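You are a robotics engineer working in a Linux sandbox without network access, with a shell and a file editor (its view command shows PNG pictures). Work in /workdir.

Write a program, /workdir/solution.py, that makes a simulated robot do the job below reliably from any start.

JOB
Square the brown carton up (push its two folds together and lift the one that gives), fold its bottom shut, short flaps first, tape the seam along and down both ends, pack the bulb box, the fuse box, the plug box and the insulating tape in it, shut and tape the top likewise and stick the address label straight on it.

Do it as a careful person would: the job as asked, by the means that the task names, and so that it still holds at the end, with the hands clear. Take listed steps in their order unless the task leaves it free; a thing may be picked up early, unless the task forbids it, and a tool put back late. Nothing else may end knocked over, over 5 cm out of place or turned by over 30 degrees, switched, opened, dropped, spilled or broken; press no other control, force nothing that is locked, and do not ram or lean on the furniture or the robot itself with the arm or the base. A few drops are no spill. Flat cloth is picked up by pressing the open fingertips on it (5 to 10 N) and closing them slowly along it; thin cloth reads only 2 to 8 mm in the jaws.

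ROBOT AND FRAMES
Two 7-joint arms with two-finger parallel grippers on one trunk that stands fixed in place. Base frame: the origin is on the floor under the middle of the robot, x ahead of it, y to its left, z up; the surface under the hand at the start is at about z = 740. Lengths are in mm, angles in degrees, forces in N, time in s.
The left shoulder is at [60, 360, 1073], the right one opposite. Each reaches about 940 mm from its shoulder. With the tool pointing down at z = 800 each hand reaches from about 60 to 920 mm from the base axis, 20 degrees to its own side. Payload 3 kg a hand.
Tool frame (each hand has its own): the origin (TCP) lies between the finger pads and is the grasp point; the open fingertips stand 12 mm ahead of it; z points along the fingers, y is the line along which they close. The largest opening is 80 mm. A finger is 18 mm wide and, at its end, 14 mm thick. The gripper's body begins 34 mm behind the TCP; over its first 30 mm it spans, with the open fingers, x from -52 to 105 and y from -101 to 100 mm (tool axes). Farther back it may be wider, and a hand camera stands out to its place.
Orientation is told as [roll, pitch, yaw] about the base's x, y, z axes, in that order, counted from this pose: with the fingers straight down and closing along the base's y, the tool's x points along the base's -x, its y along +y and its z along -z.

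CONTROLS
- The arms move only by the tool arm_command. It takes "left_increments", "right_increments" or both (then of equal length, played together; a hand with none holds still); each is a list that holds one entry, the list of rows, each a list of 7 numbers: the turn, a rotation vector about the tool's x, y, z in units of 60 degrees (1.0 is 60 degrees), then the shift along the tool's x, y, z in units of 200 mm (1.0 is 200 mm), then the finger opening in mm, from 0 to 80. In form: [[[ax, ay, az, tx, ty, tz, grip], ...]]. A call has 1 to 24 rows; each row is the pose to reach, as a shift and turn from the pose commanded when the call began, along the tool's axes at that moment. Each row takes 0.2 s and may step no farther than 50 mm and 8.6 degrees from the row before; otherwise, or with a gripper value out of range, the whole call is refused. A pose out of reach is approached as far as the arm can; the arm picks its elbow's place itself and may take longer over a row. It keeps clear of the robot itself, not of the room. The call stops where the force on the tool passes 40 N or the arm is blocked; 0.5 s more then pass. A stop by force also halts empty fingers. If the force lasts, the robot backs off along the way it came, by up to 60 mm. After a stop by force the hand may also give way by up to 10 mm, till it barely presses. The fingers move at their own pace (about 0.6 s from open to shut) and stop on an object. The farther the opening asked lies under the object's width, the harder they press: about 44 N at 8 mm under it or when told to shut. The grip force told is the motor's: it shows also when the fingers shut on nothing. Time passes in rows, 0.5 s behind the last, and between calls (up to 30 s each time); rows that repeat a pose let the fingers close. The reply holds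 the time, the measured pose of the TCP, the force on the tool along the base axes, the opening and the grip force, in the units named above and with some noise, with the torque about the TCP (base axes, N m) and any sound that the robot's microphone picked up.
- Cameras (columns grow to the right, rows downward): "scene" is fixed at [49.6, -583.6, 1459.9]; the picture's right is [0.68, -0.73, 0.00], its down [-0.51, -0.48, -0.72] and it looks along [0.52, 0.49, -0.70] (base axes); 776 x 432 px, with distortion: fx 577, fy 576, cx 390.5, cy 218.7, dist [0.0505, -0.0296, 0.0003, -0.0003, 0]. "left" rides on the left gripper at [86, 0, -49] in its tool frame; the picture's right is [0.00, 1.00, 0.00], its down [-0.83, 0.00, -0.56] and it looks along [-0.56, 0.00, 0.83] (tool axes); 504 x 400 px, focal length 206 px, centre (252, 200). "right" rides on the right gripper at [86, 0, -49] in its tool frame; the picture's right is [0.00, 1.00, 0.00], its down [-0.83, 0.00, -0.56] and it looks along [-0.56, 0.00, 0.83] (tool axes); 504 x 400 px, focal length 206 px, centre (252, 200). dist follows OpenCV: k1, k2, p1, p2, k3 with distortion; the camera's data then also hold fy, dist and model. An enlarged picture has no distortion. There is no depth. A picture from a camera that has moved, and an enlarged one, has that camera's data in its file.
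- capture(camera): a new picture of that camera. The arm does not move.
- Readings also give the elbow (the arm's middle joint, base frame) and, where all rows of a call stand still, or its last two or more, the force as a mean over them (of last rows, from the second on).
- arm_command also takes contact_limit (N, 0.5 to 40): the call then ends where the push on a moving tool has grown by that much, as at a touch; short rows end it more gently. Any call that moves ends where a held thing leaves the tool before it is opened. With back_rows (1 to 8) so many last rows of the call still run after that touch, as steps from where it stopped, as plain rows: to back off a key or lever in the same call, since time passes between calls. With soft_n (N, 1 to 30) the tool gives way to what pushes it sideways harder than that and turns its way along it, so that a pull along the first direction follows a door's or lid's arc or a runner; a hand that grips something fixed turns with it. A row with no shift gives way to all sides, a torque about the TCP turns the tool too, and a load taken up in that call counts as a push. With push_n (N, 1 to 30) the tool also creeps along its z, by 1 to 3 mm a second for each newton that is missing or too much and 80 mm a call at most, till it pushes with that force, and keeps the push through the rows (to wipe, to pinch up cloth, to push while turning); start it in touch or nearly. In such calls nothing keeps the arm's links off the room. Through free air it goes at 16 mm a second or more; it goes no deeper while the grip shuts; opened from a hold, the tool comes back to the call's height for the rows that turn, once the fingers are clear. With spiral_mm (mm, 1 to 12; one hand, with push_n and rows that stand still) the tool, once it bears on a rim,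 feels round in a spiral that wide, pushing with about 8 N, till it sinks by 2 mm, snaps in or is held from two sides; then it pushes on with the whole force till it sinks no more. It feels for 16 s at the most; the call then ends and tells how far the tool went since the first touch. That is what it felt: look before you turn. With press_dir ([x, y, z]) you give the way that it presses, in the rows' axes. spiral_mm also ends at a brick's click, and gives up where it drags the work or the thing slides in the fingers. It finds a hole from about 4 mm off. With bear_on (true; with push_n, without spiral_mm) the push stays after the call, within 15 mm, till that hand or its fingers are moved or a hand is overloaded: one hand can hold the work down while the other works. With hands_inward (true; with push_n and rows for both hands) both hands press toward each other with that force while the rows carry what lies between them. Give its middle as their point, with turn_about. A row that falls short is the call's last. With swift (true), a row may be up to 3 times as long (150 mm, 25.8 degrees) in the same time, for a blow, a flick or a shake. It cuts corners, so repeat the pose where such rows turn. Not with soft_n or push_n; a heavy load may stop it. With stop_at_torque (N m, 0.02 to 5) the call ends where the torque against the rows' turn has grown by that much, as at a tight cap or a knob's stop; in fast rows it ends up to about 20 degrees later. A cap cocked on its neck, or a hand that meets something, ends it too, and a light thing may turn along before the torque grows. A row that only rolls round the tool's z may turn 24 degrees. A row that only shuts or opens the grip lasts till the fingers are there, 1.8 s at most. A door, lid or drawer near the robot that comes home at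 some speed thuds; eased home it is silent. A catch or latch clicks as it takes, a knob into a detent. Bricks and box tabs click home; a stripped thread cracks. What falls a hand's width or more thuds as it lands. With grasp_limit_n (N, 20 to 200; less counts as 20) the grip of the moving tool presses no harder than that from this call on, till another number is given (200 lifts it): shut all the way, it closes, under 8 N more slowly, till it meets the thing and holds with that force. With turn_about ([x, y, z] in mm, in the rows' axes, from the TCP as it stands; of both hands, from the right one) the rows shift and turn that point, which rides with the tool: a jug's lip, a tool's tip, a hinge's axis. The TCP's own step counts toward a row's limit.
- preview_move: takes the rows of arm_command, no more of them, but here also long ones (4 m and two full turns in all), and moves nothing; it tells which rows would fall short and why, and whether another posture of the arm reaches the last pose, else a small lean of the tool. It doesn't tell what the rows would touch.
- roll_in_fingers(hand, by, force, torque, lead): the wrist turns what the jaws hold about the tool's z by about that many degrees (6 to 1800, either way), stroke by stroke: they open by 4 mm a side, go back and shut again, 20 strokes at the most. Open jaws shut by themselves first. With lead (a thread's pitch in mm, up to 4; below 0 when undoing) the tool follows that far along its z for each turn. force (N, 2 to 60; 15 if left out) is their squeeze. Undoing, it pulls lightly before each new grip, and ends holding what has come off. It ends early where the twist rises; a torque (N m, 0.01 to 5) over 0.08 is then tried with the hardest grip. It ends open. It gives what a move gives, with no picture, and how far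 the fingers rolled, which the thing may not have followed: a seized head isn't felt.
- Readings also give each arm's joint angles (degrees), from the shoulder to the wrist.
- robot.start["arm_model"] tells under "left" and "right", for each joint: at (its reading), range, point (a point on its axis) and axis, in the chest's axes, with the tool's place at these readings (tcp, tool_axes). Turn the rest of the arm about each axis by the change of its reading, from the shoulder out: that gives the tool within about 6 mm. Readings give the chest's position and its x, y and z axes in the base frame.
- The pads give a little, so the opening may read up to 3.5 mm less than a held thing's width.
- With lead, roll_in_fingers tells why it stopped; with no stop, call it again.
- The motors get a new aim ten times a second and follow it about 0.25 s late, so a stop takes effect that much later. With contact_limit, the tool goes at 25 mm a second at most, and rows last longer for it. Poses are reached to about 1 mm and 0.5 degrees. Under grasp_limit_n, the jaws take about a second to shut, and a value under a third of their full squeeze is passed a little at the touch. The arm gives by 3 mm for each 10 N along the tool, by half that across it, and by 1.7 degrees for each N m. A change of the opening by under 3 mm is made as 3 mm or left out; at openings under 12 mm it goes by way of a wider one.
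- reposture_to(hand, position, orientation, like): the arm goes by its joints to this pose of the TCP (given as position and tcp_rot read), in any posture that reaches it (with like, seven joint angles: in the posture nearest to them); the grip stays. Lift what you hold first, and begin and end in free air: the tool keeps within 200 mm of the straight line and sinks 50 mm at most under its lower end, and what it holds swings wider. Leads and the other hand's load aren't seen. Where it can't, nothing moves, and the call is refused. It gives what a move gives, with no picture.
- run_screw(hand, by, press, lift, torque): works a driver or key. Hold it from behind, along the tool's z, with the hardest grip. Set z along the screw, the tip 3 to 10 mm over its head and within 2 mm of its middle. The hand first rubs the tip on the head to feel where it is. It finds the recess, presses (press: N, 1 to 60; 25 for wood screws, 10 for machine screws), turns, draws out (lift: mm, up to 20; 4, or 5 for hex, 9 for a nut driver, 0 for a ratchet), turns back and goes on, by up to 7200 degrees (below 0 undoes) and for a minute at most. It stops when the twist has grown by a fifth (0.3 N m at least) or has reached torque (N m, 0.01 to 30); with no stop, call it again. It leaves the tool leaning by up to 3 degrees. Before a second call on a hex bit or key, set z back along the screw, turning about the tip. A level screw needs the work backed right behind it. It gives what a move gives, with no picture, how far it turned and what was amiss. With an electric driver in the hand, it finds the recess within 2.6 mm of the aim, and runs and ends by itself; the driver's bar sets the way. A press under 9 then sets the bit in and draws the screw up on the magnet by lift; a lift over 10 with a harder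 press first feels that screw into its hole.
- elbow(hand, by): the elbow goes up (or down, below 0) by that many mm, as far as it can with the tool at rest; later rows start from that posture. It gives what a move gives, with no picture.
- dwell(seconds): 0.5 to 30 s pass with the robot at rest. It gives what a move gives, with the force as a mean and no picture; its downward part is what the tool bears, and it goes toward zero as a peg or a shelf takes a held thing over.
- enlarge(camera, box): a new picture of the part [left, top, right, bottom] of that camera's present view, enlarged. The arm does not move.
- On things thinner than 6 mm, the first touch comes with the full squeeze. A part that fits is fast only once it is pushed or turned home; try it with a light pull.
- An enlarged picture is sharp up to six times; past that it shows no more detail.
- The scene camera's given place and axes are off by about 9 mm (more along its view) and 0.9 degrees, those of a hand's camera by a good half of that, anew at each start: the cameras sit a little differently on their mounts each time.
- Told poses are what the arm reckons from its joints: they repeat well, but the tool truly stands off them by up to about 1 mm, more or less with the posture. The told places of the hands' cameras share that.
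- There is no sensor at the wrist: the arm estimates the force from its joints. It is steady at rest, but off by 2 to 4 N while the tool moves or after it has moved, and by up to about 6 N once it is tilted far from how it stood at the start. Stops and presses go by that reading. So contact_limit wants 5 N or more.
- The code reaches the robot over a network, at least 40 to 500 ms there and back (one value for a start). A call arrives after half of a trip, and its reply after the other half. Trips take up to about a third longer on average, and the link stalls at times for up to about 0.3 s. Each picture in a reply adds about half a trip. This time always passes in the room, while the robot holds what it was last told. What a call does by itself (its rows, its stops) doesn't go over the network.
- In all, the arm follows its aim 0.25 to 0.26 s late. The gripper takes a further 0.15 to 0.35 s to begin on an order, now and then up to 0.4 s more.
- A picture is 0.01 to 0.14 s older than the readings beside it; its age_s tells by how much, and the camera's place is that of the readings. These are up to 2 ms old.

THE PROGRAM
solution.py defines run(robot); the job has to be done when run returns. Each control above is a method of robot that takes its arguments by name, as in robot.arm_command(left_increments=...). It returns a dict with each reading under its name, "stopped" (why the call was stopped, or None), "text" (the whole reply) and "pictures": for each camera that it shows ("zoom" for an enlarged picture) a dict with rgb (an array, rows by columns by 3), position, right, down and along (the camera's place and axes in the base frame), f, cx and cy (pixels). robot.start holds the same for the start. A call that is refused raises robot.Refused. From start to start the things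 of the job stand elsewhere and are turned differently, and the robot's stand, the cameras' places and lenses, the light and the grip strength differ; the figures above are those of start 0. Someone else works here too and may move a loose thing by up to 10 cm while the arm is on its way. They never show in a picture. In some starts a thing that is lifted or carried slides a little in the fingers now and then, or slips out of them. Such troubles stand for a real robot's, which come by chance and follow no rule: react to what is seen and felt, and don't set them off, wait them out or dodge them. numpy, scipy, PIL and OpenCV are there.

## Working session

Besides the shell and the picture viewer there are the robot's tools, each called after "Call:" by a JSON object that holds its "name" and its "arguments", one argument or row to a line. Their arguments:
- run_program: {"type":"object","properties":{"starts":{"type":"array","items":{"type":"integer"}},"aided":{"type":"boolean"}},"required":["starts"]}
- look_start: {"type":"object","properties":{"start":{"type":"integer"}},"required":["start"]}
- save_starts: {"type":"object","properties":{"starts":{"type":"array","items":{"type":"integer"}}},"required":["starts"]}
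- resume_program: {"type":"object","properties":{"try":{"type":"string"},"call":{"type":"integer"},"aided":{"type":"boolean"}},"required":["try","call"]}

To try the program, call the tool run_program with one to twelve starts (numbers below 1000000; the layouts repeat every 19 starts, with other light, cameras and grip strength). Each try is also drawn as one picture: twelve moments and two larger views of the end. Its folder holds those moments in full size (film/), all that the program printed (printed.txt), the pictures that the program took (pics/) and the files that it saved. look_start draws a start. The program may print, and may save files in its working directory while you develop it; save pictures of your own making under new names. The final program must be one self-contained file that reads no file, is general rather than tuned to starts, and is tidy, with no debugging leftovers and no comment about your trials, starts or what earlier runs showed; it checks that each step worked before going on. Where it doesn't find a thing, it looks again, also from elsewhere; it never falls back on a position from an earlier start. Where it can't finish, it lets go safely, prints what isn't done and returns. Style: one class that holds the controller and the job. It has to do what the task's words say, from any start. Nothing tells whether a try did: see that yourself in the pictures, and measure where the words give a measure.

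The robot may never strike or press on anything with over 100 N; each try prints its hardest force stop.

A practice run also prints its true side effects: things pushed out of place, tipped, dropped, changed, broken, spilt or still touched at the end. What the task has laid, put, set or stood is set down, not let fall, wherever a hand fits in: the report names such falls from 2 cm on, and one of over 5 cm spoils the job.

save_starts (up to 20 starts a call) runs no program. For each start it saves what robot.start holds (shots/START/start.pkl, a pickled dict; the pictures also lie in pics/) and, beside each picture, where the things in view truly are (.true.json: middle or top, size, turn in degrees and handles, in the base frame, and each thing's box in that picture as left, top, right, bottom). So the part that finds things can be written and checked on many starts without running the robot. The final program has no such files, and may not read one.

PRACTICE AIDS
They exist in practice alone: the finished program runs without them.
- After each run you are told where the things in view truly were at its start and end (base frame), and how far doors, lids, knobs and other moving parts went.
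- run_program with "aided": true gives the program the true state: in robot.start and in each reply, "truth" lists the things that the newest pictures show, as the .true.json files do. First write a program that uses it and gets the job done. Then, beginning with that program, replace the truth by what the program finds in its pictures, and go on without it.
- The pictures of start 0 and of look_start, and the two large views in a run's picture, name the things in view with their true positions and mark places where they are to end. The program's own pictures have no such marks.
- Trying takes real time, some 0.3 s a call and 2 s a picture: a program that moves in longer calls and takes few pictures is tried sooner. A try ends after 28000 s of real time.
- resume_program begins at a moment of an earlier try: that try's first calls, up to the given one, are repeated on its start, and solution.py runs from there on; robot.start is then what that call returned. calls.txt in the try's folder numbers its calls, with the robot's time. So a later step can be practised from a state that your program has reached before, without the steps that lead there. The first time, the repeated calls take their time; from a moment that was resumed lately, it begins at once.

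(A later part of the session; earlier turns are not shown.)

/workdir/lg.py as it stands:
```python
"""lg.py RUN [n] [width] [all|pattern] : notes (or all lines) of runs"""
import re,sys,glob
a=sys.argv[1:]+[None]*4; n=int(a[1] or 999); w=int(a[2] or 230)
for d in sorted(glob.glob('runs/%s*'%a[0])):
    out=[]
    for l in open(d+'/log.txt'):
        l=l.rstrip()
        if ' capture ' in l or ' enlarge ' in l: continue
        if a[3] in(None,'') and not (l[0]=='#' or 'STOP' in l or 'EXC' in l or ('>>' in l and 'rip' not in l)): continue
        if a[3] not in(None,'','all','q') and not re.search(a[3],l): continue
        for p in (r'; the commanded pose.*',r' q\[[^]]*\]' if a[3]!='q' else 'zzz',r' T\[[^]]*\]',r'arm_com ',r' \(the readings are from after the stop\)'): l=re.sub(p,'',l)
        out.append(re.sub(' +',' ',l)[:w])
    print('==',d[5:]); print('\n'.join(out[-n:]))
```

Call:
{"name": "run_program", "arguments": {
  "starts": [2,4,5,6,10,11,12,14],
  "aided": true
}}

```text
start 2: the program ran to its end; ended at 854 s after 453 calls; force stops 2, the hardest at 60 N; side effects: none; picture: runs/076_start2/film.png
truly, at the start (base frame, mm): brown carton middle [506.0, -113.0, 742.0], turned -53.0 degrees; bulb box middle [366.0, 139.0, 760.0], turned -1.0 degrees; brown carton inside top [471.0, -140.0, 818.0], turned -53.0 degrees; fuse box middle [394.0, 218.0, 752.0], turned 35.0 degrees; plug box middle [495.0, 236.0, 760.0], turned 6.0 degrees; insulating tape middle [486.0, 127.0, 749.0], turned -88.0 degrees; address label middle [608.0, 143.0, 815.0], turned -88.0 degrees; brown carton back bottom flap middle [526.0, -286.0, 751.0], turned to 0.0 degrees (shut 90.0, open 0.0); brown carton back wall middle [597.0, -232.0,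 751.0], turned to 178.0 degrees (shut 90.0, open 0.0); brown carton right bottom flap middle [551.0, -311.0, 744.0], turned to -0.0 degrees (shut 90.0, open 0.0); brown carton front bottom flap middle [435.0, -167.0, 742.0], turned to 0.0 degrees (shut 90.0, open 0.0); brown carton left bottom flap middle [417.0, -136.0, 748.0], turned to 0.0 degrees (shut 90.0, open 0.0); brown carton back top flap middle [668.0, -178.0, 751.0], turned to 0.0 degrees (shut 90.0, open 0.0); red tape gun middle [494.0, -457.0, 769.0], turned 16.0 degrees; brown carton left wall middle [485.0, -85.0, 748.0], turned to 2.0 degrees (shut 90.0, open 0.0); brown carton front top flap middle [577.0, -59.0, 742.0], turned to 0.0 degrees (shut 90.0, open 0.0)
truly, at the end (base frame, mm): brown carton middle [582.0, -126.0, 792.0], turned -1.0 degrees; bulb box middle [584.0, -231.0, 764.0], turned -90.0 degrees; fuse box middle [584.0, -235.0, 796.0], turned -91.0 degrees; plug box middle [586.0, -159.0, 764.0], turned -1.0 degrees; insulating tape middle [585.0, -163.0, 793.0], turned 3.0 degrees; address label middle [608.0, 143.0, 815.0], turned -88.0 degrees; red tape gun middle [495.0, -456.0, 769.0], turned 15.0 degrees; brown carton back top flap middle [584.0, -291.0, 880.0], turned to -16.1 degrees (shut 90.0, open 0.0)
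truly, parts that move: brown carton back bottom flap turns from 90 (shut) to 0 (open) degrees: 0 at the start, -0.2 to 90.3 on the way, 90.1 at the end; brown carton back wall turns from 90 (shut) to 0 (open) degrees: 178 at the start, 45.8 to 178 on the way, 91.7 at the end; brown carton right bottom flap turns from 90 (shut) to 0 (open) degrees: -0 at the start, -0 to 148.5 on the way, 89.9 at the end; brown carton front bottom flap turns from 90 (shut) to 0 (open) degrees: 0 at the start, 0 to 90.3 on the way, 90.1 at the end; brown carton left bottom flap turns from 90 (shut) to 0 (open) degrees: 0 at the start, 0 to 148.1 on the way, 89.8 at the end; brown carton back top flap turns from 90 (shut) to 0 (open) degrees: 0 at the start, -87.3 to 10.2 on the way, -16.1 at the end; brown carton left wall turns from 90 (shut) to 0 (open) degrees: 2 at the start, 2 to 134.2 on the way, 88.3 at the end; brown carton front top flap turns from 90 (shut) to 0 (open) degrees: 0 at the start, -86.6 to 8.9 on the way, -15.6 at the end
Backing off: stopped in row 5 (right hand): the force on the tool passed its limit at 40 N (the readings are from after the stop); the commanded pose is now the measured one
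Backing off: stopped in row 5 (right hand): the force on the tool passed its limit at 60 N (the readings are from after the stop); the commanded pose is now the measured one
Not done: raising the flaps, folding the short top flaps, folding the long top flaps, taping the top, sticking the label on, putting the tape gun back.

start 4: the program ran to its end; ended at 1440 s after 627 calls; force stops 0; side effects: none; picture: runs/076_start4/film.png
truly, at the start (base frame, mm): brown carton middle [484.0, -167.0, 742.0], turned -72.0 degrees; bulb box middle [563.0, 40.0, 760.0], turned -148.0 degrees; brown carton inside top [441.0, -180.0, 818.0], turned -72.0 degrees; fuse box middle [430.0, 95.0, 752.0], turned -23.0 degrees; plug box middle [518.0, 166.0, 760.0], turned 86.0 degrees; insulating tape middle [663.0, -24.0, 749.0], turned -44.0 degrees; address label middle [665.0, 130.0, 815.0], turned -87.0 degrees; brown carton back wall middle [530.0, -309.0, 751.0], turned to 178.0 degrees (shut 90.0, open 0.0); brown carton back top flap middle [614.0, -282.0, 751.0], turned to 0.0 degrees (shut 90.0, open 0.0); brown carton right wall middle [541.0, -343.0, 744.0], turned to 2.0 degrees (shut 90.0, open 0.0); brown carton right top flap middle [621.0, -316.0, 744.0], turned to -0.0 degrees (shut 90.0, open 0.0); label feeder middle [691.0, 131.0, 777.0], turned -87.0 degrees; brown carton back bottom flap middle [445.0, -336.0, 751.0], turned to 0.0 degrees (shut 90.0, open 0.0); red tape gun middle [611.0, -485.0, 769.0], turned 3.0 degrees; brown carton right bottom flap middle [460.0, -369.0, 744.0], turned to -0.0 degrees (shut 90.0, open 0.0); brown carton front top flap middle [568.0, -139.0, 742.0], turned to 0.0 degrees (shut 90.0, open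 0.0)
truly, at the end (base frame, mm): brown carton middle [505.0, -143.0, 792.0], turned 30.0 degrees; bulb box middle [557.0, -239.0, 764.0], turned 120.0 degrees; brown carton inside top [543.0, -210.0, 748.0], turned 30.0 degrees; fuse box middle [561.0, -246.0, 796.0], turned -59.0 degrees; plug box middle [520.0, -174.0, 763.0], turned -146.0 degrees; insulating tape middle [526.0, -172.0, 793.0], turned -139.0 degrees; address label middle [665.0, 130.0, 815.0], turned -87.0 degrees
truly, parts that move: brown carton back wall turns from 90 (shut) to 0 (open) degrees: 178 at the start, 46 to 178 on the way, 91.8 at the end; brown carton back top flap turns from 90 (shut) to 0 (open) degrees: 0 at the start, -88.1 to 90.3 on the way, 90.3 at the end; brown carton right wall turns from 90 (shut) to 0 (open) degrees: 2 at the start, 2 to 134 on the way, 88.2 at the end; brown carton right top flap turns from 90 (shut) to 0 (open) degrees: -0 at the start, -0 to 145.8 on the way, 90 at the end; brown carton back bottom flap turns from 90 (shut) to 0 (open) degrees: 0 at the start, -0.2 to 90.3 on the way, 90 at the end; brown carton right bottom flap turns from 90 (shut) to 0 (open) degrees: -0 at the start, -0 to 148.7 on the way, 89.7 at the end; brown carton front top flap turns from 90 (shut) to 0 (open) degrees: 0 at the start, -87.1 to 90.3 on the way, 90.2 at the end; brown carton front bottom flap turns from 90 (shut) to 0 (open) degrees: 0 at the start, 0 to 90.3 on the way, 90 at the end
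Trouble: stopped in row 8 (left hand): the held thing left the tool; the commanded pose is now the measured one

start 5: the program ran to its end; ended at 683 s after 341 calls; force stops 0; side effects: none; picture: runs/076_start5/film.png
truly, at the start (base frame, mm): bulb box middle [429.0, 35.0, 760.0], turned -114.0 degrees; brown carton inside top [422.0, -187.0, 818.0], turned -70.0 degrees; fuse box middle [455.0, 156.0, 752.0], turned -109.0 degrees; plug box middle [531.0, 182.0, 760.0], turned 94.0 degrees; insulating tape middle [567.0, 45.0, 749.0], turned -177.0 degrees; address label middle [676.0, 57.0, 815.0], turned -92.0 degrees; label feeder middle [702.0, 56.0, 777.0], turned -92.0 degrees; box file middle [913.0, 115.0, 890.0], turned -88.0 degrees; brown carton back top flap middle [599.0, -282.0, 751.0], turned to 0.0 degrees (shut 90.0, open 0.0); brown carton back wall middle [515.0, -313.0, 751.0], turned to 178.0 degrees (shut 90.0, open 0.0); brown carton right wall middle [528.0, -346.0, 744.0], turned to 2.0 degrees (shut 90.0, open 0.0); red tape gun middle [569.0, -509.0, 769.0], turned -3.0 degrees; brown carton back bottom flap middle [432.0, -343.0, 751.0], turned to 0.0 degrees (shut 90.0, open 0.0); brown carton right bottom flap middle [448.0, -375.0, 744.0], turned to -0.0 degrees (shut 90.0, open 0.0); brown carton front top flap middle [547.0, -141.0, 742.0], turned to 0.0 degrees (shut 90.0, open 0.0); carton leaflet middle [870.0, -244.0, 873.0], turned -87.0 degrees
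truly, at the end (base frame, mm): brown carton middle [582.0, -126.0, 792.0], turned -2.0 degrees; bulb box middle [437.0, -64.0, 760.0], turned -114.0 degrees; brown carton inside top [580.0, -203.0, 748.0], turned -2.0 degrees; fuse box middle [455.0, 156.0, 752.0], turned -109.0 degrees; plug box middle [531.0, 182.0, 760.0], turned 94.0 degrees; insulating tape middle [567.0, 45.0, 749.0], turned -177.0 degrees; address label middle [676.0, 57.0, 815.0], turned -92.0 degrees; brown carton back top flap middle [582.0, -310.0, 867.0], turned to -51.3 degrees (shut 90.0, open 0.0)
truly, parts that move: brown carton back top flap turns from 90 (shut) to 0 (open) degrees: 0 at the start, -87.5 to 1.3 on the way, -51.3 at the end; brown carton back wall turns from 90 (shut) to 0 (open) degrees: 178 at the start, 45.9 to 178 on the way, 91.9 at the end; brown carton right wall turns from 90 (shut) to 0 (open) degrees: 2 at the start, 2 to 134.1 on the way, 88.1 at the end; brown carton back bottom flap turns from 90 (shut) to 0 (open) degrees: 0 at the start, 0 to 90.3 on the way, 90.2 at the end; brown carton right bottom flap turns from 90 (shut) to 0 (open) degrees: -0 at the start, -0 to 147.8 on the way, 89.9 at the end; brown carton front top flap turns from 90 (shut) to 0 (open) degrees: 0 at the start, -86.7 to 3.2 on the way, -50.8 at the end; brown carton front bottom flap turns from 90 (shut) to 0 (open) degrees: 0 at the start, 0 to 90.3 on the way, 90.2 at the end; brown carton left wall turns from 90 (shut) to 0 (open) degrees: 2 at the start, 2 to 134.1 on the way, 88.1 at the end
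Trouble: cannot take the bulb box
Trouble: cannot take the bulb box
Trouble: cannot take the bulb box
Trouble: cannot take the bulb box
Not done: packing the bulb box, packing the fuse box, packing the plug box, packing the insulating tape, raising the flaps, folding the short top flaps, folding the long top flaps, taping the top, sticking the label on, putting the tape gun back.

start 6: the program ran to its end; ended at 962 s after 453 calls; force stops 0; side effects: none; picture: runs/076_start6/film.png
truly, at the start (base frame, mm): brown carton middle [387.0, -90.0, 742.0], turned -94.0 degrees; bulb box middle [397.0, 98.0, 760.0], turned 47.0 degrees; brown carton inside top [343.0, -87.0, 818.0], turned -94.0 degrees; fuse box middle [360.0, 204.0, 752.0], turned 7.0 degrees; plug box middle [449.0, 198.0, 760.0], turned 91.0 degrees; insulating tape middle [556.0, 58.0, 749.0], turned -54.0 degrees; address label middle [544.0, 194.0, 815.0], turned -80.0 degrees; carton leaflet middle [786.0, -145.0, 873.0], turned -94.0 degrees; label feeder middle [570.0, 199.0, 777.0], turned -80.0 degrees; brown carton back top flap middle [464.0, -247.0, 751.0], turned to 0.0 degrees (shut 90.0, open 0.0); brown carton front top flap middle [476.0, -97.0, 742.0], turned to 0.0 degrees (shut 90.0, open 0.0); brown carton left top flap middle [474.0, -62.0, 748.0], turned to 0.0 degrees (shut 90.0, open 0.0); box file middle [813.0, 165.0, 890.0], turned -88.0 degrees; twine spool middle [788.0, -475.0, 779.0], turned 90.0 degrees; red tape gun middle [503.0, -487.0, 769.0], turned 8.0 degrees; brown carton back wall middle [376.0, -240.0, 751.0], turned to 178.0 degrees (shut 90.0, open 0.0)
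truly, at the end (base frame, mm): brown carton middle [594.0, -133.0, 792.0], turned -2.0 degrees; bulb box middle [595.0, -240.0, 764.0], turned 88.0 degrees; fuse box middle [595.0, -243.0, 796.0], turned -92.0 degrees; plug box middle [598.0, -166.0, 764.0], turned 178.0 degrees; insulating tape middle [598.0, -168.0, 793.0], turned -59.0 degrees; address label middle [544.0, 194.0, 815.0], turned -80.0 degrees; red tape gun middle [509.0, -484.0, 769.0], turned 8.0 degrees; brown carton back top flap middle [595.0, -317.0, 867.0], turned to -51.5 degrees (shut 90.0, open 0.0)
truly, parts that move: brown carton back top flap turns from 90 (shut) to 0 (open) degrees: 0 at the start, -87.8 to 1.2 on the way, -51.5 at the end; brown carton front top flap turns from 90 (shut) to 0 (open) degrees: 0 at the start, -87.2 to 2.4 on the way, -51.1 at the end; brown carton left top flap turns from 90 (shut) to 0 (open) degrees: 0 at the start, 0 to 0 on the way, 0 at the end; brown carton back wall turns from 90 (shut) to 0 (open) degrees: 178 at the start, 45.9 to 178 on the way, 92.5 at the end; brown carton left wall turns from 90 (shut) to 0 (open) degrees: 2 at the start, 2 to 134.1 on the way, 87.5 at the end; brown carton back bottom flap turns from 90 (shut) to 0 (open) degrees: 0 at the start, -0.7 to 90.3 on the way, 90.2 at the end; brown carton front bottom flap turns from 90 (shut) to 0 (open) degrees: 0 at the start, 0 to 90.3 on the way, 90.2 at the end; brown carton right top flap turns from 90 (shut) to 0 (open) degrees: -0 at the start, -0 to 1.2 on the way, 1.2 at the end
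Trouble: no posture of the arms fits
Trouble: no posture of the arms fits
Trouble: no posture of the arms fits
Trouble: no posture of the arms fits
Not done: raising the flaps, folding the short top flaps, folding the long top flaps, taping the top, sticking the label on, putting the tape gun back.

start 10: the program ran to its end; ended at 1609 s after 867 calls; force stops 0; side effects: none; picture: runs/076_start10/film.png
truly, at the start (base frame, mm): brown carton middle [612.0, -171.0, 742.0], turned -101.0 degrees; bulb box middle [487.0, 34.0, 760.0], turned 12.0 degrees; brown carton inside top [568.0, -163.0, 818.0], turned -101.0 degrees; fuse box middle [443.0, 124.0, 752.0], turned -75.0 degrees; plug box middle [573.0, 118.0, 760.0], turned -128.0 degrees; insulating tape middle [587.0, 5.0, 749.0], turned 146.0 degrees; address label middle [708.0, 75.0, 815.0], turned -90.0 degrees; brown carton back bottom flap middle [496.0, -301.0, 751.0], turned to 0.0 degrees (shut 90.0, open 0.0); brown carton back wall middle [583.0, -318.0, 751.0], turned to 178.0 degrees (shut 90.0, open 0.0); brown carton back top flap middle [670.0, -336.0, 751.0], turned to 0.0 degrees (shut 90.0, open 0.0); brown carton front bottom flap middle [525.0, -154.0, 742.0], turned to 0.0 degrees (shut 90.0, open 0.0); brown carton left bottom flap middle [535.0, -121.0, 748.0], turned to 0.0 degrees (shut 90.0, open 0.0); brown carton left wall middle [619.0, -137.0, 748.0], turned to 2.0 degrees (shut 90.0, open 0.0); brown carton front top flap middle [699.0, -188.0, 742.0], turned to 0.0 degrees (shut 90.0, open 0.0); red tape gun middle [607.0, -581.0, 769.0], turned 10.0 degrees; brown carton left top flap middle [702.0, -153.0, 748.0], turned to 0.0 degrees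 (shut 90.0, open 0.0)
truly, at the end (base frame, mm): brown carton middle [521.0, -98.0, 792.0], turned 30.0 degrees; bulb box middle [579.0, -191.0, 764.0], turned 120.0 degrees; fuse box middle [581.0, -194.0, 795.0], turned -60.0 degrees; plug box middle [541.0, -122.0, 763.0], turned 29.0 degrees; insulating tape middle [542.0, -126.0, 793.0], turned -161.0 degrees; address label middle [708.0, 75.0, 815.0], turned -90.0 degrees
truly, parts that move: brown carton back bottom flap turns from 90 (shut) to 0 (open) degrees: 0 at the start, 0 to 90.3 on the way, 90 at the end; brown carton back wall turns from 90 (shut) to 0 (open) degrees: 178 at the start, 46.2 to 178 on the way, 92.5 at the end; brown carton back top flap turns from 90 (shut) to 0 (open) degrees: 0 at the start, -88.2 to 90.3 on the way, 90.3 at the end; brown carton front bottom flap turns from 90 (shut) to 0 (open) degrees: 0 at the start, 0 to 90.3 on the way, 90 at the end; brown carton left bottom flap turns from 90 (shut) to 0 (open) degrees: 0 at the start, 0 to 148.3 on the way, 89.7 at the end; brown carton left wall turns from 90 (shut) to 0 (open) degrees: 2 at the start, 2 to 133.8 on the way, 87.5 at the end; brown carton front top flap turns from 90 (shut) to 0 (open) degrees: 0 at the start, -87.2 to 90.3 on the way, 90.3 at the end; brown carton left top flap turns from 90 (shut) to 0 (open) degrees: 0 at the start, 0 to 148.3 on the way, 90 at the end

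start 11: the program ran to its end; ended at 842 s after 445 calls; force stops 0; side effects: none; picture: runs/076_start11/film.png
truly, at the start (base frame, mm): brown carton middle [573.0, -191.0, 742.0], turned -86.0 degrees; bulb box middle [369.0, -106.0, 760.0], turned -29.0 degrees; brown carton inside top [528.0, -194.0, 818.0], turned -86.0 degrees; fuse box middle [417.0, 44.0, 752.0], turned 91.0 degrees; plug box middle [513.0, 85.0, 760.0], turned -19.0 degrees; insulating tape middle [502.0, -21.0, 749.0], turned -123.0 degrees; address label middle [614.0, 72.0, 815.0], turned -85.0 degrees; box file middle [863.0, 65.0, 890.0], turned -88.0 degrees; label feeder middle [640.0, 74.0, 777.0], turned -85.0 degrees; brown carton back bottom flap middle [495.0, -347.0, 751.0], turned to 0.0 degrees (shut 90.0, open 0.0); brown carton front bottom flap middle [484.0, -197.0, 742.0], turned to 0.0 degrees (shut 90.0, open 0.0); brown carton right bottom flap middle [501.0, -381.0, 744.0], turned to -0.0 degrees (shut 90.0, open 0.0); brown carton left bottom flap middle [485.0, -162.0, 748.0], turned to 0.0 degrees (shut 90.0, open 0.0); brown carton back wall middle [584.0, -340.0, 751.0], turned to 178.0 degrees (shut 90.0, open 0.0); brown carton right wall middle [586.0, -375.0, 744.0], turned to 2.0 degrees (shut 90.0, open 0.0); brown carton left wall middle [570.0, -156.0, 748.0], turned to 2.0 degrees (shut 90.0, open 0.0)
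truly, at the end (base frame, mm): brown carton middle [563.0, -225.0, 792.0], turned -2.0 degrees; bulb box middle [173.0, -122.0, 66.0], turned 39.0 degrees; brown carton inside top [561.0, -302.0, 748.0], turned -2.0 degrees; fuse box middle [417.0, 44.0, 752.0], turned 91.0 degrees; plug box middle [513.0, 85.0, 760.0], turned -19.0 degrees; insulating tape middle [502.0, -21.0, 749.0], turned -123.0 degrees; address label middle [614.0, 72.0, 815.0], turned -85.0 degrees; brown carton back top flap middle [564.0, -409.0, 867.0], turned to -51.6 degrees (shut 90.0, open 0.0); brown carton left top flap middle [452.0, -298.0, 877.0], turned to -0.0 degrees (shut 90.0, open 0.0); red tape gun middle [524.0, -582.0, 769.0], turned 15.0 degrees; brown carton left wall middle [452.0, -298.0, 792.0], turned to 87.5 degrees (shut 90.0, open 0.0); brown carton back wall middle [565.0, -379.0, 792.0], turned to 92.5 degrees (shut 90.0, open 0.0)
truly, parts that move: brown carton back bottom flap turns from 90 (shut) to 0 (open) degrees: 0 at the start, -0.1 to 90.3 on the way, 90.2 at the end; brown carton front bottom flap turns from 90 (shut) to 0 (open) degrees: 0 at the start, 0 to 90.3 on the way, 90.2 at the end; brown carton right bottom flap turns from 90 (shut) to 0 (open) degrees: -0 at the start, -0.1 to 148.3 on the way, 89.9 at the end; brown carton left bottom flap turns from 90 (shut) to 0 (open) degrees: 0 at the start, 0 to 148.8 on the way, 89.9 at the end; brown carton back wall turns from 90 (shut) to 0 (open) degrees: 178 at the start, 45.8 to 178 on the way, 92.5 at the end; brown carton right wall turns from 90 (shut) to 0 (open) degrees: 2 at the start, 2 to 134.2 on the way, 87.5 at the end; brown carton left wall turns from 90 (shut) to 0 (open)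 degrees: 2 at the start, 2 to 134.2 on the way, 87.5 at the end; brown carton back top flap turns from 90 (shut) to 0 (open) degrees: 0 at the start, -87.8 to 1.4 on the way, -51.6 at the end
Trouble: cannot find the bulb box
Trouble: cannot find the bulb box
Trouble: cannot find the bulb box
Trouble: cannot find the bulb box
Not done: packing the bulb box, packing the fuse box, packing the plug box, packing the insulating tape, raising the flaps, folding the short top flaps, folding the long top flaps, taping the top, sticking the label on, putting the tape gun back.

start 12: the program ran to its end; ended at 1572 s after 680 calls; force stops 0; side effects: none; picture: runs/076_start12/film.png
truly, at the start (base frame, mm): brown carton middle [424.0, -189.0, 742.0], turned -104.0 degrees; bulb box middle [297.0, 30.0, 760.0], turned -114.0 degrees; brown carton inside top [381.0, -178.0, 818.0], turned -104.0 degrees; fuse box middle [392.0, 141.0, 752.0], turned 32.0 degrees; plug box middle [387.0, 53.0, 760.0], turned 161.0 degrees; insulating tape middle [622.0, -60.0, 749.0], turned -52.0 degrees; address label middle [575.0, 74.0, 815.0], turned -79.0 degrees; label feeder middle [601.0, 79.0, 777.0], turned -79.0 degrees; box file middle [813.0, 65.0, 890.0], turned -88.0 degrees; brown carton back top flap middle [475.0, -355.0, 751.0], turned to 0.0 degrees (shut 90.0, open 0.0); brown carton front top flap middle [511.0, -210.0, 742.0], turned to 0.0 degrees (shut 90.0, open 0.0); brown carton left top flap middle [515.0, -175.0, 748.0], turned to 0.0 degrees (shut 90.0, open 0.0); brown carton right top flap middle [463.0, -388.0, 744.0], turned to -0.0 degrees (shut 90.0, open 0.0); brown carton back wall middle [389.0, -334.0, 751.0],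 turned to 178.0 degrees (shut 90.0, open 0.0); brown carton left wall middle [433.0, -154.0, 748.0], turned to 2.0 degrees (shut 90.0, open 0.0); brown carton right wall middle [380.0, -369.0, 744.0], turned to 2.0 degrees (shut 90.0, open 0.0)
truly, at the end (base frame, mm): brown carton middle [592.0, -272.0, 792.0], turned -150.0 degrees; address label middle [539.0, -172.0, 845.0], turned -60.0 degrees; red tape gun middle [520.0, -548.0, 769.0], turned 26.0 degrees
truly, parts that move: brown carton back top flap turns from 90 (shut) to 0 (open) degrees: 0 at the start, -88 to 90.3 on the way, 90.3 at the end; brown carton front top flap turns from 90 (shut) to 0 (open) degrees: 0 at the start, -87.4 to 90.3 on the way, 90.2 at the end; brown carton left top flap turns from 90 (shut) to 0 (open) degrees: 0 at the start, 0 to 148.1 on the way, 90 at the end; brown carton right top flap turns from 90 (shut) to 0 (open) degrees: -0 at the start, -0 to 147.6 on the way, 90 at the end; brown carton back wall turns from 90 (shut) to 0 (open) degrees: 178 at the start, 46.1 to 178 on the way, 92.3 at the end; brown carton left wall turns from 90 (shut) to 0 (open) degrees: 2 at the start, 2 to 133.9 on the way, 87.7 at the end; brown carton right wall turns from 90 (shut) to 0 (open) degrees: 2 at the start, 2 to 133.9 on the way, 87.7 at the end; brown carton back bottom flap turns from 90 (shut) to 0 (open) degrees: 0 at the start, -0.2 to 90.4 on the way, 90 at the end

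start 14: the program ran to its end; ended at 1855 s after 808 calls; force stops 0; side effects: none; picture: runs/076_start14/film.png
truly, at the start (base frame, mm): bulb box middle [343.0, 160.0, 760.0], turned -4.0 degrees; brown carton inside top [520.0, 24.0, 818.0], turned 177.0 degrees; fuse box middle [312.0, 276.0, 752.0], turned -47.0 degrees; plug box middle [444.0, 294.0, 760.0], turned -137.0 degrees; insulating tape middle [453.0, 160.0, 749.0], turned 90.0 degrees; address label middle [558.0, 225.0, 815.0], turned -90.0 degrees; label feeder middle [584.0, 225.0, 777.0], turned -90.0 degrees; brown carton left wall middle [553.0, -23.0, 748.0], turned to 2.0 degrees (shut 90.0, open 0.0); brown carton left top flap middle [548.0, -107.0, 748.0], turned to 0.0 degrees (shut 90.0, open 0.0); brown carton front top flap middle [513.0, -109.0, 742.0], turned to 0.0 degrees (shut 90.0, open 0.0); brown carton back wall middle [368.0, -12.0, 751.0], turned to 178.0 degrees (shut 90.0, open 0.0); brown carton back top flap middle [363.0, -101.0, 751.0], turned to 0.0 degrees (shut 90.0, open 0.0); brown carton left bottom flap middle [557.0, 62.0, 748.0], turned to 0.0 degrees (shut 90.0, open 0.0); brown carton front bottom flap middle [523.0, 68.0, 742.0], turned to 0.0 degrees (shut 90.0, open 0.0); brown carton right top flap middle [328.0, -95.0, 744.0], turned to -0.0 degrees (shut 90.0, open 0.0); brown carton back bottom flap middle [373.0, 76.0, 751.0], turned to 0.0 degrees (shut 90.0, open 0.0)
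truly, at the end (base frame, mm): brown carton middle [500.0, -146.0, 792.0], turned 30.0 degrees; address label middle [527.0, -178.0, 845.0], turned -60.0 degrees; red tape gun middle [463.0, -422.0, 769.0], turned 10.0 degrees
truly, parts that move: brown carton left wall turns from 90 (shut) to 0 (open) degrees: 2 at the start, 2 to 134.1 on the way, 87.5 at the end; brown carton left top flap turns from 90 (shut) to 0 (open) degrees: 0 at the start, 0 to 148.6 on the way, 90 at the end; brown carton front top flap turns from 90 (shut) to 0 (open) degrees: 0 at the start, -87.4 to 90.3 on the way, 90.3 at the end; brown carton back wall turns from 90 (shut) to 0 (open) degrees: 178 at the start, 45.9 to 178 on the way, 92.5 at the end; brown carton back top flap turns from 90 (shut) to 0 (open) degrees: 0 at the start, -88.6 to 90.3 on the way, 90.3 at the end; brown carton left bottom flap turns from 90 (shut) to 0 (open) degrees: 0 at the start, 0 to 148 on the way, 89.7 at the end; brown carton front bottom flap turns from 90 (shut) to 0 (open) degrees: 0 at the start, 0 to 90.3 on the way, 90 at the end; brown carton right top flap turns from 90 (shut) to 0 (open) degrees: -0 at the start, -0.1 to 145.3 on the way, 90 at the end
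```

```bash
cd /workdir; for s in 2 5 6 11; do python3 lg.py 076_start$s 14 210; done
```

```text
== 076_start2
404 t787 STOP stopped in row 5 (right hand): the force on the tool passed its limit at 40 N
# RETRACE
# carton upright [584.1 -209.6 -0.8] moved [0.2 0.3 0 ] err [1.1 -21.1 0.2] skew -2.0 [10 3 -22 2] up0.64 up0.51 up0.48 up0.48 W88/92/88 F-7/1/-6/2 z792.0 tilt90
# NOT OK
# PHASE 13 raising the flaps
# carton upright [584.2 -210.3 -0.6] moved [0.1 -0.7 0.1] err [1.2 -21.8 0.4] skew -1.8 [11 3 -22 1] up0.63 up0.48 W88/92/88 F-7/1/-6/2 z792.0 tilt90
423 t806 STOP stopped in row 5 (right hand): the force on the tool passed its limit at 60 N
# RETRACE
# carton upright [584.2 -212.3 -0.5] moved [0 -2 0.1] err [1.2 -23.8 0.5] skew -1.7 [11 3 -24 1] up0.63 up0.51 up0.49 up0.47 W88/92/88 F-7/1/-7/2 z792.0 tilt90
# NOT OK
# PHASE 13 raising the flaps
# carton upright [584.4 -210.4 -0.7] moved [0.2 1.8 -0.2] err [1.4 -21.9 0.3] skew -1.6 [10 3 -23 1] up0.60 up0.46 W88/92/88 F-7/1/-7/2 z792.0 tilt90
# carton upright [583.6 -203.4 -0.7] moved [-0.8 7 0.1] err [0.6 -0.4 0.3] skew -1.5 [4 3 -16 1] up0.77 up0.79 W88/92/88 F-16/1/-16/2 z792.0 tilt90
# NOT OK
== 076_start5
# LETGO None
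# carton upright [581.8 -202.6 -1.5] moved [0.1 -0.2 -0 ] err [-0.7 0.4 0.5] skew -1.9 [-49 3 -49 -0] up0.86 W88/92/- F-51/1/-51/-0 z792.0 tilt90
# PHASE 9 packing the bulb box
# FAIL RuntimeError('cannot take the bulb box') pack:1854/next_transfer:1815
# LETGO None
# carton upright [581.7 -202.6 -1.5] moved [-0.1 0 0 ] err [-0.8 0.4 0.5] skew -1.9 [-49 3 -49 -0] up0.84 W88/92/- F-51/1/-51/-0 z792.0 tilt90
# PHASE 9 packing the bulb box
# FAIL RuntimeError('cannot take the bulb box') pack:1854/next_transfer:1815
# LETGO None
# carton upright [581.8 -202.5 -1.5] moved [0 0 -0] err [-0.7 0.5 0.5] skew -1.9 [-49 3 -49 -0] up0.84 W88/92/- F-51/1/-51/-0 z792.0 tilt90
# PHASE 9 packing the bulb box
# FAIL RuntimeError('cannot take the bulb box') pack:1854/next_transfer:1815
# LETGO None
# carton upright [581.7 -202.5 -1.5] moved [-0 0 0] err [-0.8 0.5 0.5] skew -1.9 [-49 3 -49 -0] up0.85 W88/92/- F-51/1/-51/-0 z792.0 tilt90
== 076_start6
# carton upright [596 -209.2 -1.9] moved [-0 0 -0] err [1 0.8 0.1] skew -2.4 [-49 3 -49 -0] up0.85 W88/92/- F-51/1/-52/0 z792.0 tilt90
# FAIL RuntimeError('no posture of the arms fits') raise_flaps:1439/work:1164/stage:438
# LETGO None
# carton upright [596 -209.2 -1.9] moved [-0 0 -0] err [1 0.8 0.1] skew -2.3 [-49 3 -49 -0] up0.85 W88/92/- F-51/1/-52/0 z792.0 tilt90
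# PHASE 13 raising the flaps
# carton upright [596 -209.2 -1.9] moved [0 -0 0] err [1 0.8 0.1] skew -2.3 [-49 3 -49 -0] up0.85 W88/92/- F-51/1/-52/0 z792.0 tilt90
# FAIL RuntimeError('no posture of the arms fits') raise_flaps:1439/work:1164/stage:438
# LETGO None
# carton upright [596 -209.2 -1.9] moved [-0 0 -0] err [1 0.8 0.1] skew -2.3 [-49 3 -49 -0] up0.85 W88/92/- F-51/1/-52/0 z792.0 tilt90
# PHASE 13 raising the flaps
# carton upright [596 -209.2 -1.9] moved [0 -0 -0] err [1 0.8 0.1] skew -2.4 [-49 3 -49 -0] up0.86 W88/92/- F-51/1/-52/0 z792.0 tilt90
# FAIL RuntimeError('no posture of the arms fits') raise_flaps:1439/work:1164/stage:438
# LETGO None
# carton upright [596 -209.2 -1.9] moved [0 0 0] err [1 0.8 0.1] skew -2.4 [-49 3 -49 -0] up0.86 W88/92/- F-51/1/-52/0 z792.0 tilt90
== 076_start11
# FAIL RuntimeError('cannot find the bulb box') pack:1855/take:1835/find_again:2107/find_again:1072
# LETGO None
# carton upright [563.4 -302.5 -2 ] moved [0.3 0 -0 ] err [-0.6 -0.5 0 ] skew -2.7 [-50 3 -50 -0] up0.87 W88/92/- F-51/1/-52/-0 z792.0 tilt90
# PHASE 9 packing the bulb box
# near bulb box inf [368.2 -107 -29.4] err [195.2 15 -68.4] q0.00
# RETRACE
# again bulb box
# inside bulb box False [-396.4 166.9 66 ] True
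# inside bulb box False [-396.4 166.9 66 ] True
# inside bulb box False [-396.4 166.9 66 ] True
# again bulb box [368.2 -107 -29.4] (85, 40, 40) err [195.2 15 -68.4]
# FAIL RuntimeError('cannot find the bulb box') pack:1855/take:1835/find_again:2107/find_again:1072
# LETGO None
# carton upright [563.5 -302.4 -2 ] moved [0.1 0.1 0 ] err [-0.5 -0.4 0 ] skew -2.6 [-50 3 -50 -0] up0.87 W88/92/- F-51/1/-52/-0 z792.0 tilt90
```

```bash
cd /workdir && for s in 4 10; do python3 lg.py 076_start$s 22 200; done; for s in 12 14; do echo $s;  grep -a -E '^# (label|tape|gun|again|FAIL|NOT|RETR)' runs/076_start$s/log.txt | cut -c1-120; done
```

```text
== 076_start4
# carton upright [545.1 -207.8 30.2] moved [2.1 -5.1 0.2] err [0.6 1.7 0.2] skew -1.5 [-8 85 -5 89] up0.88 up0.28 W88/92/88 F-5/88/-7/90 z792.0 tilt90
# carton upright [545.3 -207.5 29.8] moved [0.2 0.3 -0.4] err [0.8 1 -0.2] skew -1.7 [52 85 48 89] up0.87 up0.44 W88/92/88 F50/88/51/90 z792.0 tilt90
# PHASE 16 taping the top
# near tape gun 0.3 [569 -500.1 2 ] err [5.3 2.8 -0 ] q0.50
# gun True [20.8 -8.3 17.2] true [24.1 -7.4 17.4] g23
# tail pry 6.0 rips 3 w 22.7
# felt 8 w 21.9
# felt 6 w 21.9
# tail pry 0.0 rips 2 w 22.1
560 t1325 |r [359 -312 982] [1 73 -59] F[0 -3 -3] w21.9 g23 >>heard: snap
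# near tape gun 4.2 [572.3 -497.6 1.6] err [4.7 3.3 -0.4] q0.53
# carton upright [545.3 -207.4 29.8] moved [-0 0.1 0 ] err [0.3 1.1 -0.2] skew -1.4 [90 90 90 90] up0.82 W88/92/88 F90/90/90/90 z792.0 tilt90
# tape 1 True 3
# tape -1 True 3
# PHASE 17 sticking the label on
# label [-30.7 -39.4 -0 ] true [271.6 233.3 -26.8] [665.0, 130.0, 815.0]
# label [-30.6 -39.4 -0 ] true [271.6 233.3 -26.8] [665.0, 130.0, 815.0]
# felt 6 w 24.0
# felt 6 w 24.0
# felt 6 w 24.0
# PHASE 18 putting the tape gun back
# PHASE 19 clearing the hands
== 076_start10
# carton upright [562.5 -161.9 30.1] moved [1.5 -4.1 0.1] err [0.5 1.6 0.1] skew -2.7 [-6 87 -6 92] up0.84 up0.29 W88/92/88 F-6/88/-6/90 z792.0 tilt90
# carton upright [562.5 -161.8 29.7] moved [-0.1 0.1 -0.3] err [0.5 1.2 -0.3] skew -2.4 [51 87 47 92] up0.75 up0.41 W87/93/87 F49/89/51/90 z792.0 tilt90
# PHASE 16 taping the top
# near tape gun 0.5 [562.4 -600.7 9.3] err [2.5 4.6 -0.7] q0.48
# gun True [21.8 -5.4 16.8] true [23.5 -7.7 16.8] g30
# tail pry 3.0 rips 3 w 22.1
# felt 9 w 22.1
# felt 6 w 22.1
# tail pry 0.0 rips 2 w 22.1
796 t1509 |r [378 -268 980] [0 73 -60] F[-1 0 -1] w22.1 g30 >>heard: snap
# near tape gun 4.0 [562.5 -596.7 8.7] err [3 4.6 -0.3] q0.47
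# carton upright [563 -161.4 30 ] moved [0.5 0.4 0.3] err [1 1.6 0 ] skew -2.6 [90 90 90 90] up0.77 W88/92/88 F90/90/90/90 z792.0 tilt90
# tape 1 True 3
# tape -1 True 3
# PHASE 17 sticking the label on
# label [-32.3 -38.9 -0.3] true [243.8 132.2 -30 ] [708.0, 75.0, 815.0]
# label [-32.7 -38.9 -0.2] true [243.8 132.2 -30 ] [708.0, 75.0, 815.0]
# felt 7 w 23.6
# felt 6 w 23.6
# felt 7 w 23.6
# PHASE 18 putting the tape gun back
# PHASE 19 clearing the hands
12
# gun True [22.3 -8.6 17.1] true [23.8 -7.4 17.8] g21
# tape 1 True 3
# tape -1 True 3
# RETRACE
# again bulb box
# again bulb box [296.9 28.6 66.6] (85, 40, 40) err [-0.1 -1.4 0.6] 
# RETRACE
# again bulb box
# again bulb box [297.4 28.7 66.6] (85, 40, 40) err [0.4 -1.3 0.6] 
# RETRACE
# again bulb box
# again bulb box [297.2 28.8 66.6] (85, 40, 40) err [0.2 -1.2 0.6] 
# gun True [25.4 -8 17.1] true [25 -7.2 17.6] g22
# tape 1 True 3
# tape -1 True 3
# label None true [160.9 232.4 -19.2] [575.0, 74.0, 815.0]
# label [5.3 35.8 0.3] true [6.2 37.8 -0.2] [539.0, -172.0, 845.0]
14
# gun True [24.7 -7.8 17.2] true [24.1 -7.3 16.9] g36
# tape 1 True 3
# tape -1 True 3
# RETRACE
# again fuse box
# again fuse box [312.3 276.6 -47.1] (66, 42, 24) err [0.3 0.6 -0.1] 
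# RETRACE
# again fuse box
# again fuse box [312.1 276.6 -47 ] (66, 42, 24) err [0.1 0.6 0 ] 
# RETRACE
# again plug box
# again plug box [447.8 290.8 43.1] (60, 40, 52) err [3.8 -3.2 0.1] 
# gun True [24.4 -6 17.5] true [24 -7 17.4] g36
# tape 1 True 2
# tape -1 True 3
# NOT OK
# gun True [25.7 -5.2 17.2] true [24.6 -6.5 16.9] g36
# tape 1 True 2
# tape -1 True 3
# label None true [230 369.4 -29.9] [558.0, 225.0, 815.0]
# label [2.2 34.8 0.1] true [2.3 35.5 0.1] [527.0, -178.0, 845.0]
```

```bash
cd /workdir && for s in 5 6 11; do echo == $s; grep -a -E '^#|STOP|thud|EXC' runs/076_start$s/log.txt | sed -n '/PHASE 6/,/FAIL/p' | grep -v '^# inside.*True' | cut -c1-190 | head -34; done
```

```text
== 5
# PHASE 6 tipping it on end
# station [543 -248.7 30 ]
# carton on end [541.3 -249.9 209.1] moved [-1.7 -1.2 -0.9] err [-0.7 0.1 89.1] skew -3.2 [-0 1 2 0] on0.63 on0.74 in0.36 W88/92/- F1/-/1/0 z853.0 tilt88
# PHASE 7 tipping it upright
# station [583 -200.7 0 ]
# carton upright [580.7 -203.1 -1.6] moved [-2.3 -2.4 -1.6] err [-1.3 0.9 0.4] skew -1.6 [0 3 1 1] up0.86 on0.40 W88/92/88 F1/1/1/-0 z792.0 tilt90
# PHASE 8 spreading the flaps
# carton upright [581.7 -202.4 -1.5] moved [1 0.7 0.2] err [-0.8 0.6 0.5] skew -1.9 [-49 3 -49 -0] up0.85 up0.50 W88/92/- F-51/1/-51/-0 z792.0 tilt90
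# PHASE 9 packing the bulb box
# near bulb box 0.2 [427.9 34.2 -113.5] err [-1.1 -0.8 0.5] q0.42
# RETRACE
# again bulb box
# again bulb box [435.9 -65 -112.8] (85, 40, 40) err [-1.1 -1 1.2] 
# FAIL RuntimeError('cannot take the bulb box') pack:1854/next_transfer:1815
== 6
# PHASE 6 tipping it on end
# station [495 -305.7 0 ]
# carton on end [494.2 -305.6 181.1] moved [-0.8 0.1 1.1] err [2.7 0.4 -88.9] skew -2.6 [2 3 1 0] on0.61 on0.68 in0.43 W87/93/- F1/-/0/0 z853.0 tilt87
# PHASE 7 tipping it upright
# station [595 -209.7 0 ]
# carton upright [595.2 -211.2 -1.8] moved [0.2 -1.5 -1.8] err [0.2 1.3 0.2] skew -2.3 [-0 3 2 1] up0.87 W88/92/- F1/1/0/0 z792.0 tilt90
# PHASE 8 spreading the flaps
# carton upright [596.3 -209.4 -1.9] moved [1.1 1.8 -0.2] err [1.3 0.6 0.1] skew -2.5 [-49 3 -49 -0] up0.85 up0.55 W88/92/- F-51/1/-52/0 z792.0 tilt90
# PHASE 9 packing the bulb box
# near bulb box 0.9 [398.2 99 47.3] err [1.2 1 0.3] q0.52
# PHASE 10 packing the fuse box
# near fuse box inf [360.9 204.1 7 ] err [0.9 0.1 -0 ] q0.00
# RETRACE
# again fuse box
# again fuse box [360.7 204.6 7.3] (66, 42, 24) err [0.7 0.6 0.3] 
# near fuse box inf [360.7 204.6 7.3] err [0.7 0.6 0.3] q0.00
# RETRACE
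# again fuse box
# again fuse box [360.5 204.7 7.3] (66, 42, 24) err [0.5 0.7 0.3] 
# near fuse box 2.9 [357.8 204.9 8.7] err [-2.2 0.9 1.7] q0.37
# PHASE 11 packing the plug box
# near plug box 2.3 [448.7 199.9 90.9] err [-0.3 1.9 -0.1] q0.37
387 arm_com t864 {'contact_limit': 14} STOP stopped in row 19 (right hand): the force on the tool changed by as much as was asked; the commanded pose now lies on the row's line, as far along
# PHASE 12 packing the insulating tape
# near insulating tape 2.2 [555.4 59.6 2.6] err [-0.6 1.6 0 ] q0.40
# PHASE 13 raising the flaps
# carton upright [596 -209.2 -1.9] moved [-0.3 0.2 0 ] err [1 0.8 0.1] skew -2.3 [-49 3 -49 -0] up0.86 W88/92/- F-51/1/-52/0 z792.0 tilt90
# FAIL RuntimeError('no posture of the arms fits') raise_flaps:1439/work:1164/stage:438
== 11
# PHASE 6 tipping it on end
# station [540 -251.6 30 ]
# carton on end [536.6 -251.9 209.5] moved [-3.4 -0.3 -0.5] err [-1.4 1.1 -89.5] skew -1.9 [0 2 -2 0] on0.60 on0.67 in0.34 W87/93/- F1/-/0/0 z853.0 tilt87
# PHASE 7 tipping it upright
# station [565 -299.6 0 ]
# carton upright [562 -302.2 -1.9] moved [-3 -2.6 -1.9] err [-2 -0.2 0.1] skew -2.1 [-0 2 1 1] up0.89 W88/92/- F1/1/0/-0 z792.0 tilt90
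# PHASE 8 spreading the flaps
# carton upright [563 -302.5 -2 ] moved [1 -0.3 -0 ] err [-1 -0.5 0 ] skew -2.4 [-50 2 -50 0] up0.86 up0.57 W88/92/- F-51/1/-52/-0 z792.0 tilt90
# PHASE 9 packing the bulb box
# near bulb box inf [368.2 -107 -29.4] err [195.2 15 -68.4] q0.00
# RETRACE
# again bulb box
# again bulb box [368.2 -107 -29.4] (85, 40, 40) err [195.2 15 -68.4] 
# FAIL RuntimeError('cannot find the bulb box') pack:1855/take:1835/find_again:2107/find_again:1072
```

```bash
cd /workdir && grep -a -n thud runs/076_start*/log.txt | sed 's/T\[[^]]*\]//g' | cut -c1-260; grep -a -h -B3 -A3 'held thing' runs/076_start4/log.txt | sed 's/T\[[^]]*\]//g' | cut -c1-220;  grep -a -E '^# (PHASE|RETR|again|FAIL|NOT|near .* inf)' runs/076_start10/log.txt | cut -c1-100 | uniq -c | head -60
```

```text
runs/076_start11/log.txt:111:102 arm_com t205   |l [470 -77 884] [-39 75 10] F[0 8 0]  w80.0 g0 q[10 42 20 106 64 78 28] |r [501 -254 884] [39 75 9] F[2 -13 2]  w80.0 g0 q[-7 43 7 97 29 112 13] >>heard: thud
runs/076_start4/log.txt:409:363 arm_com t859  STOP stopped in row 8 (left hand): the held thing left the tool; the commanded pose is now the measured one |l [664 -23 975] [0 5 -123] F[-2 1 1]  w43.5 g0 q[26 35 10 82 -12 63 -84] >>heard: thud / stopped in row 8
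360 arm_com t852   |l [664 -22 795] [0 5 -123] F[-1 2 0]  w73.7 g0 q[27 51 8 84 -16 47 -80]
361 arm_com t854 {'contact_limit': 9}  |l [664 -23 759] [0 5 -123] F[-2 0 1]  w73.7 g0 q[27 55 8 82 -16 44 -80]
362 arm_com t857 {'grasp_limit_n': 20}  |l [664 -23 760] [0 5 -123] F[-2 0 2]  w52.4 g18 q[27 55 8 82 -16 44 -80]
363 arm_com t859  STOP stopped in row 8 (left hand): the held thing left the tool; the commanded pose is now the measured one |l [664 -23 975] [0 5 -123] F[-2 1 1]  w43.5 g0 q[26 35 10 82 -12 63 -84] >>heard: thud / stop
# FAIL RuntimeError('stopped in row 8 (left hand): the held thing left the tool; the commanded pose is now the measured one') pack:1855/take:1832/play:384
# LETGO ('left', 'insulating tape')
364 dwell t861 {'seconds': 1}  |l [664 -23 975] [0 5 -123] F[-2 1 0]  w0.0 g10 q[26 35 10 82 -12 63 -84] |r [330 -560 1130] [0 0 0] F[0 -2 2]  w74.8 g0 q[-17 -42 -16 147 -11 75 -26]
365 arm_com t865   |l [669 -9 1125] [0 5 -123] F[-1 0 -1]  w0.0 g9 q[25 31 11 67 -10 82 -87]
      1 # PHASE 0 finding the things
      1 # PHASE 1 squaring the carton
      1 # PHASE 2 standing it up
      1 # PHASE 3 folding the short bottom flaps
      1 # PHASE 4 folding the long bottom flaps
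      1 # PHASE 5 taping the bottom
      1 # PHASE 6 tipping it on end
      1 # PHASE 7 tipping it upright
      1 # PHASE 8 spreading the flaps
      1 # PHASE 9 packing the bulb box
      1 # PHASE 10 packing the fuse box
      1 # PHASE 11 packing the plug box
      1 # PHASE 12 packing the insulating tape
      1 # RETRACE
      1 # again insulating tape
      1 # again insulating tape [587.8 6.4 5.2] (54, 54, 19) err [0.8 1.4 0 ] 
      1 # RETRACE
      1 # again insulating tape
      1 # again insulating tape [587.8 6.3 5.2] (54, 54, 19) err [0.8 1.3 0 ] 
      1 # RETRACE
      1 # again insulating tape
      1 # again insulating tape [588 5.9 5.2] (54, 54, 19) err [1 0.9 0 ] 
      1 # RETRACE
      1 # again insulating tape
      1 # again insulating tape [587.7 6.3 5.2] (54, 54, 19) err [0.7 1.3 0 ] 
      1 # NOT OK
      1 # PHASE 12 packing the insulating tape
      1 # RETRACE
      1 # again insulating tape
      1 # again insulating tape [588 6.1 5.2] (54, 54, 19) err [1 1.1 0 ] 
      1 # RETRACE
      1 # again insulating tape
      1 # again insulating tape [587.8 6.2 5.2] (54, 54, 19) err [0.8 1.2 0 ] 
      1 # RETRACE
      1 # again insulating tape
      1 # again insulating tape [587.8 6.2 5.2] (54, 54, 19) err [0.8 1.2 0 ] 
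      1 # RETRACE
      1 # again insulating tape
      1 # again insulating tape [587.8 6.2 5.2] (54, 54, 19) err [0.8 1.2 0 ] 
      1 # NOT OK
      1 # PHASE 12 packing the insulating tape
      1 # RETRACE
      1 # again insulating tape
      1 # again insulating tape [587.7 6.2 5.2] (54, 54, 19) err [0.7 1.2 0 ] 
      1 # RETRACE
      1 # again insulating tape
      1 # again insulating tape [588 6.1 5.2] (54, 54, 19) err [1 1.1 0 ] 
      1 # RETRACE
      1 # again insulating tape
      1 # again insulating tape [588 6.1 5.2] (54, 54, 19) err [1 1.1 0 ] 
      1 # RETRACE
      1 # again insulating tape
      1 # again insulating tape [587.9 6.3 5.2] (54, 54, 19) err [0.9 1.3 0 ] 
      1 # NOT OK
      1 # PHASE 12 packing the insulating tape
      1 # RETRACE
      1 # again insulating tape
      1 # again insulating tape [587.6 6.5 5.2] (54, 54, 19) err [0.6 1.5 0 ] 
      1 # PHASE 13 raising the flaps
      1 # PHASE 14 folding the short top flaps
```

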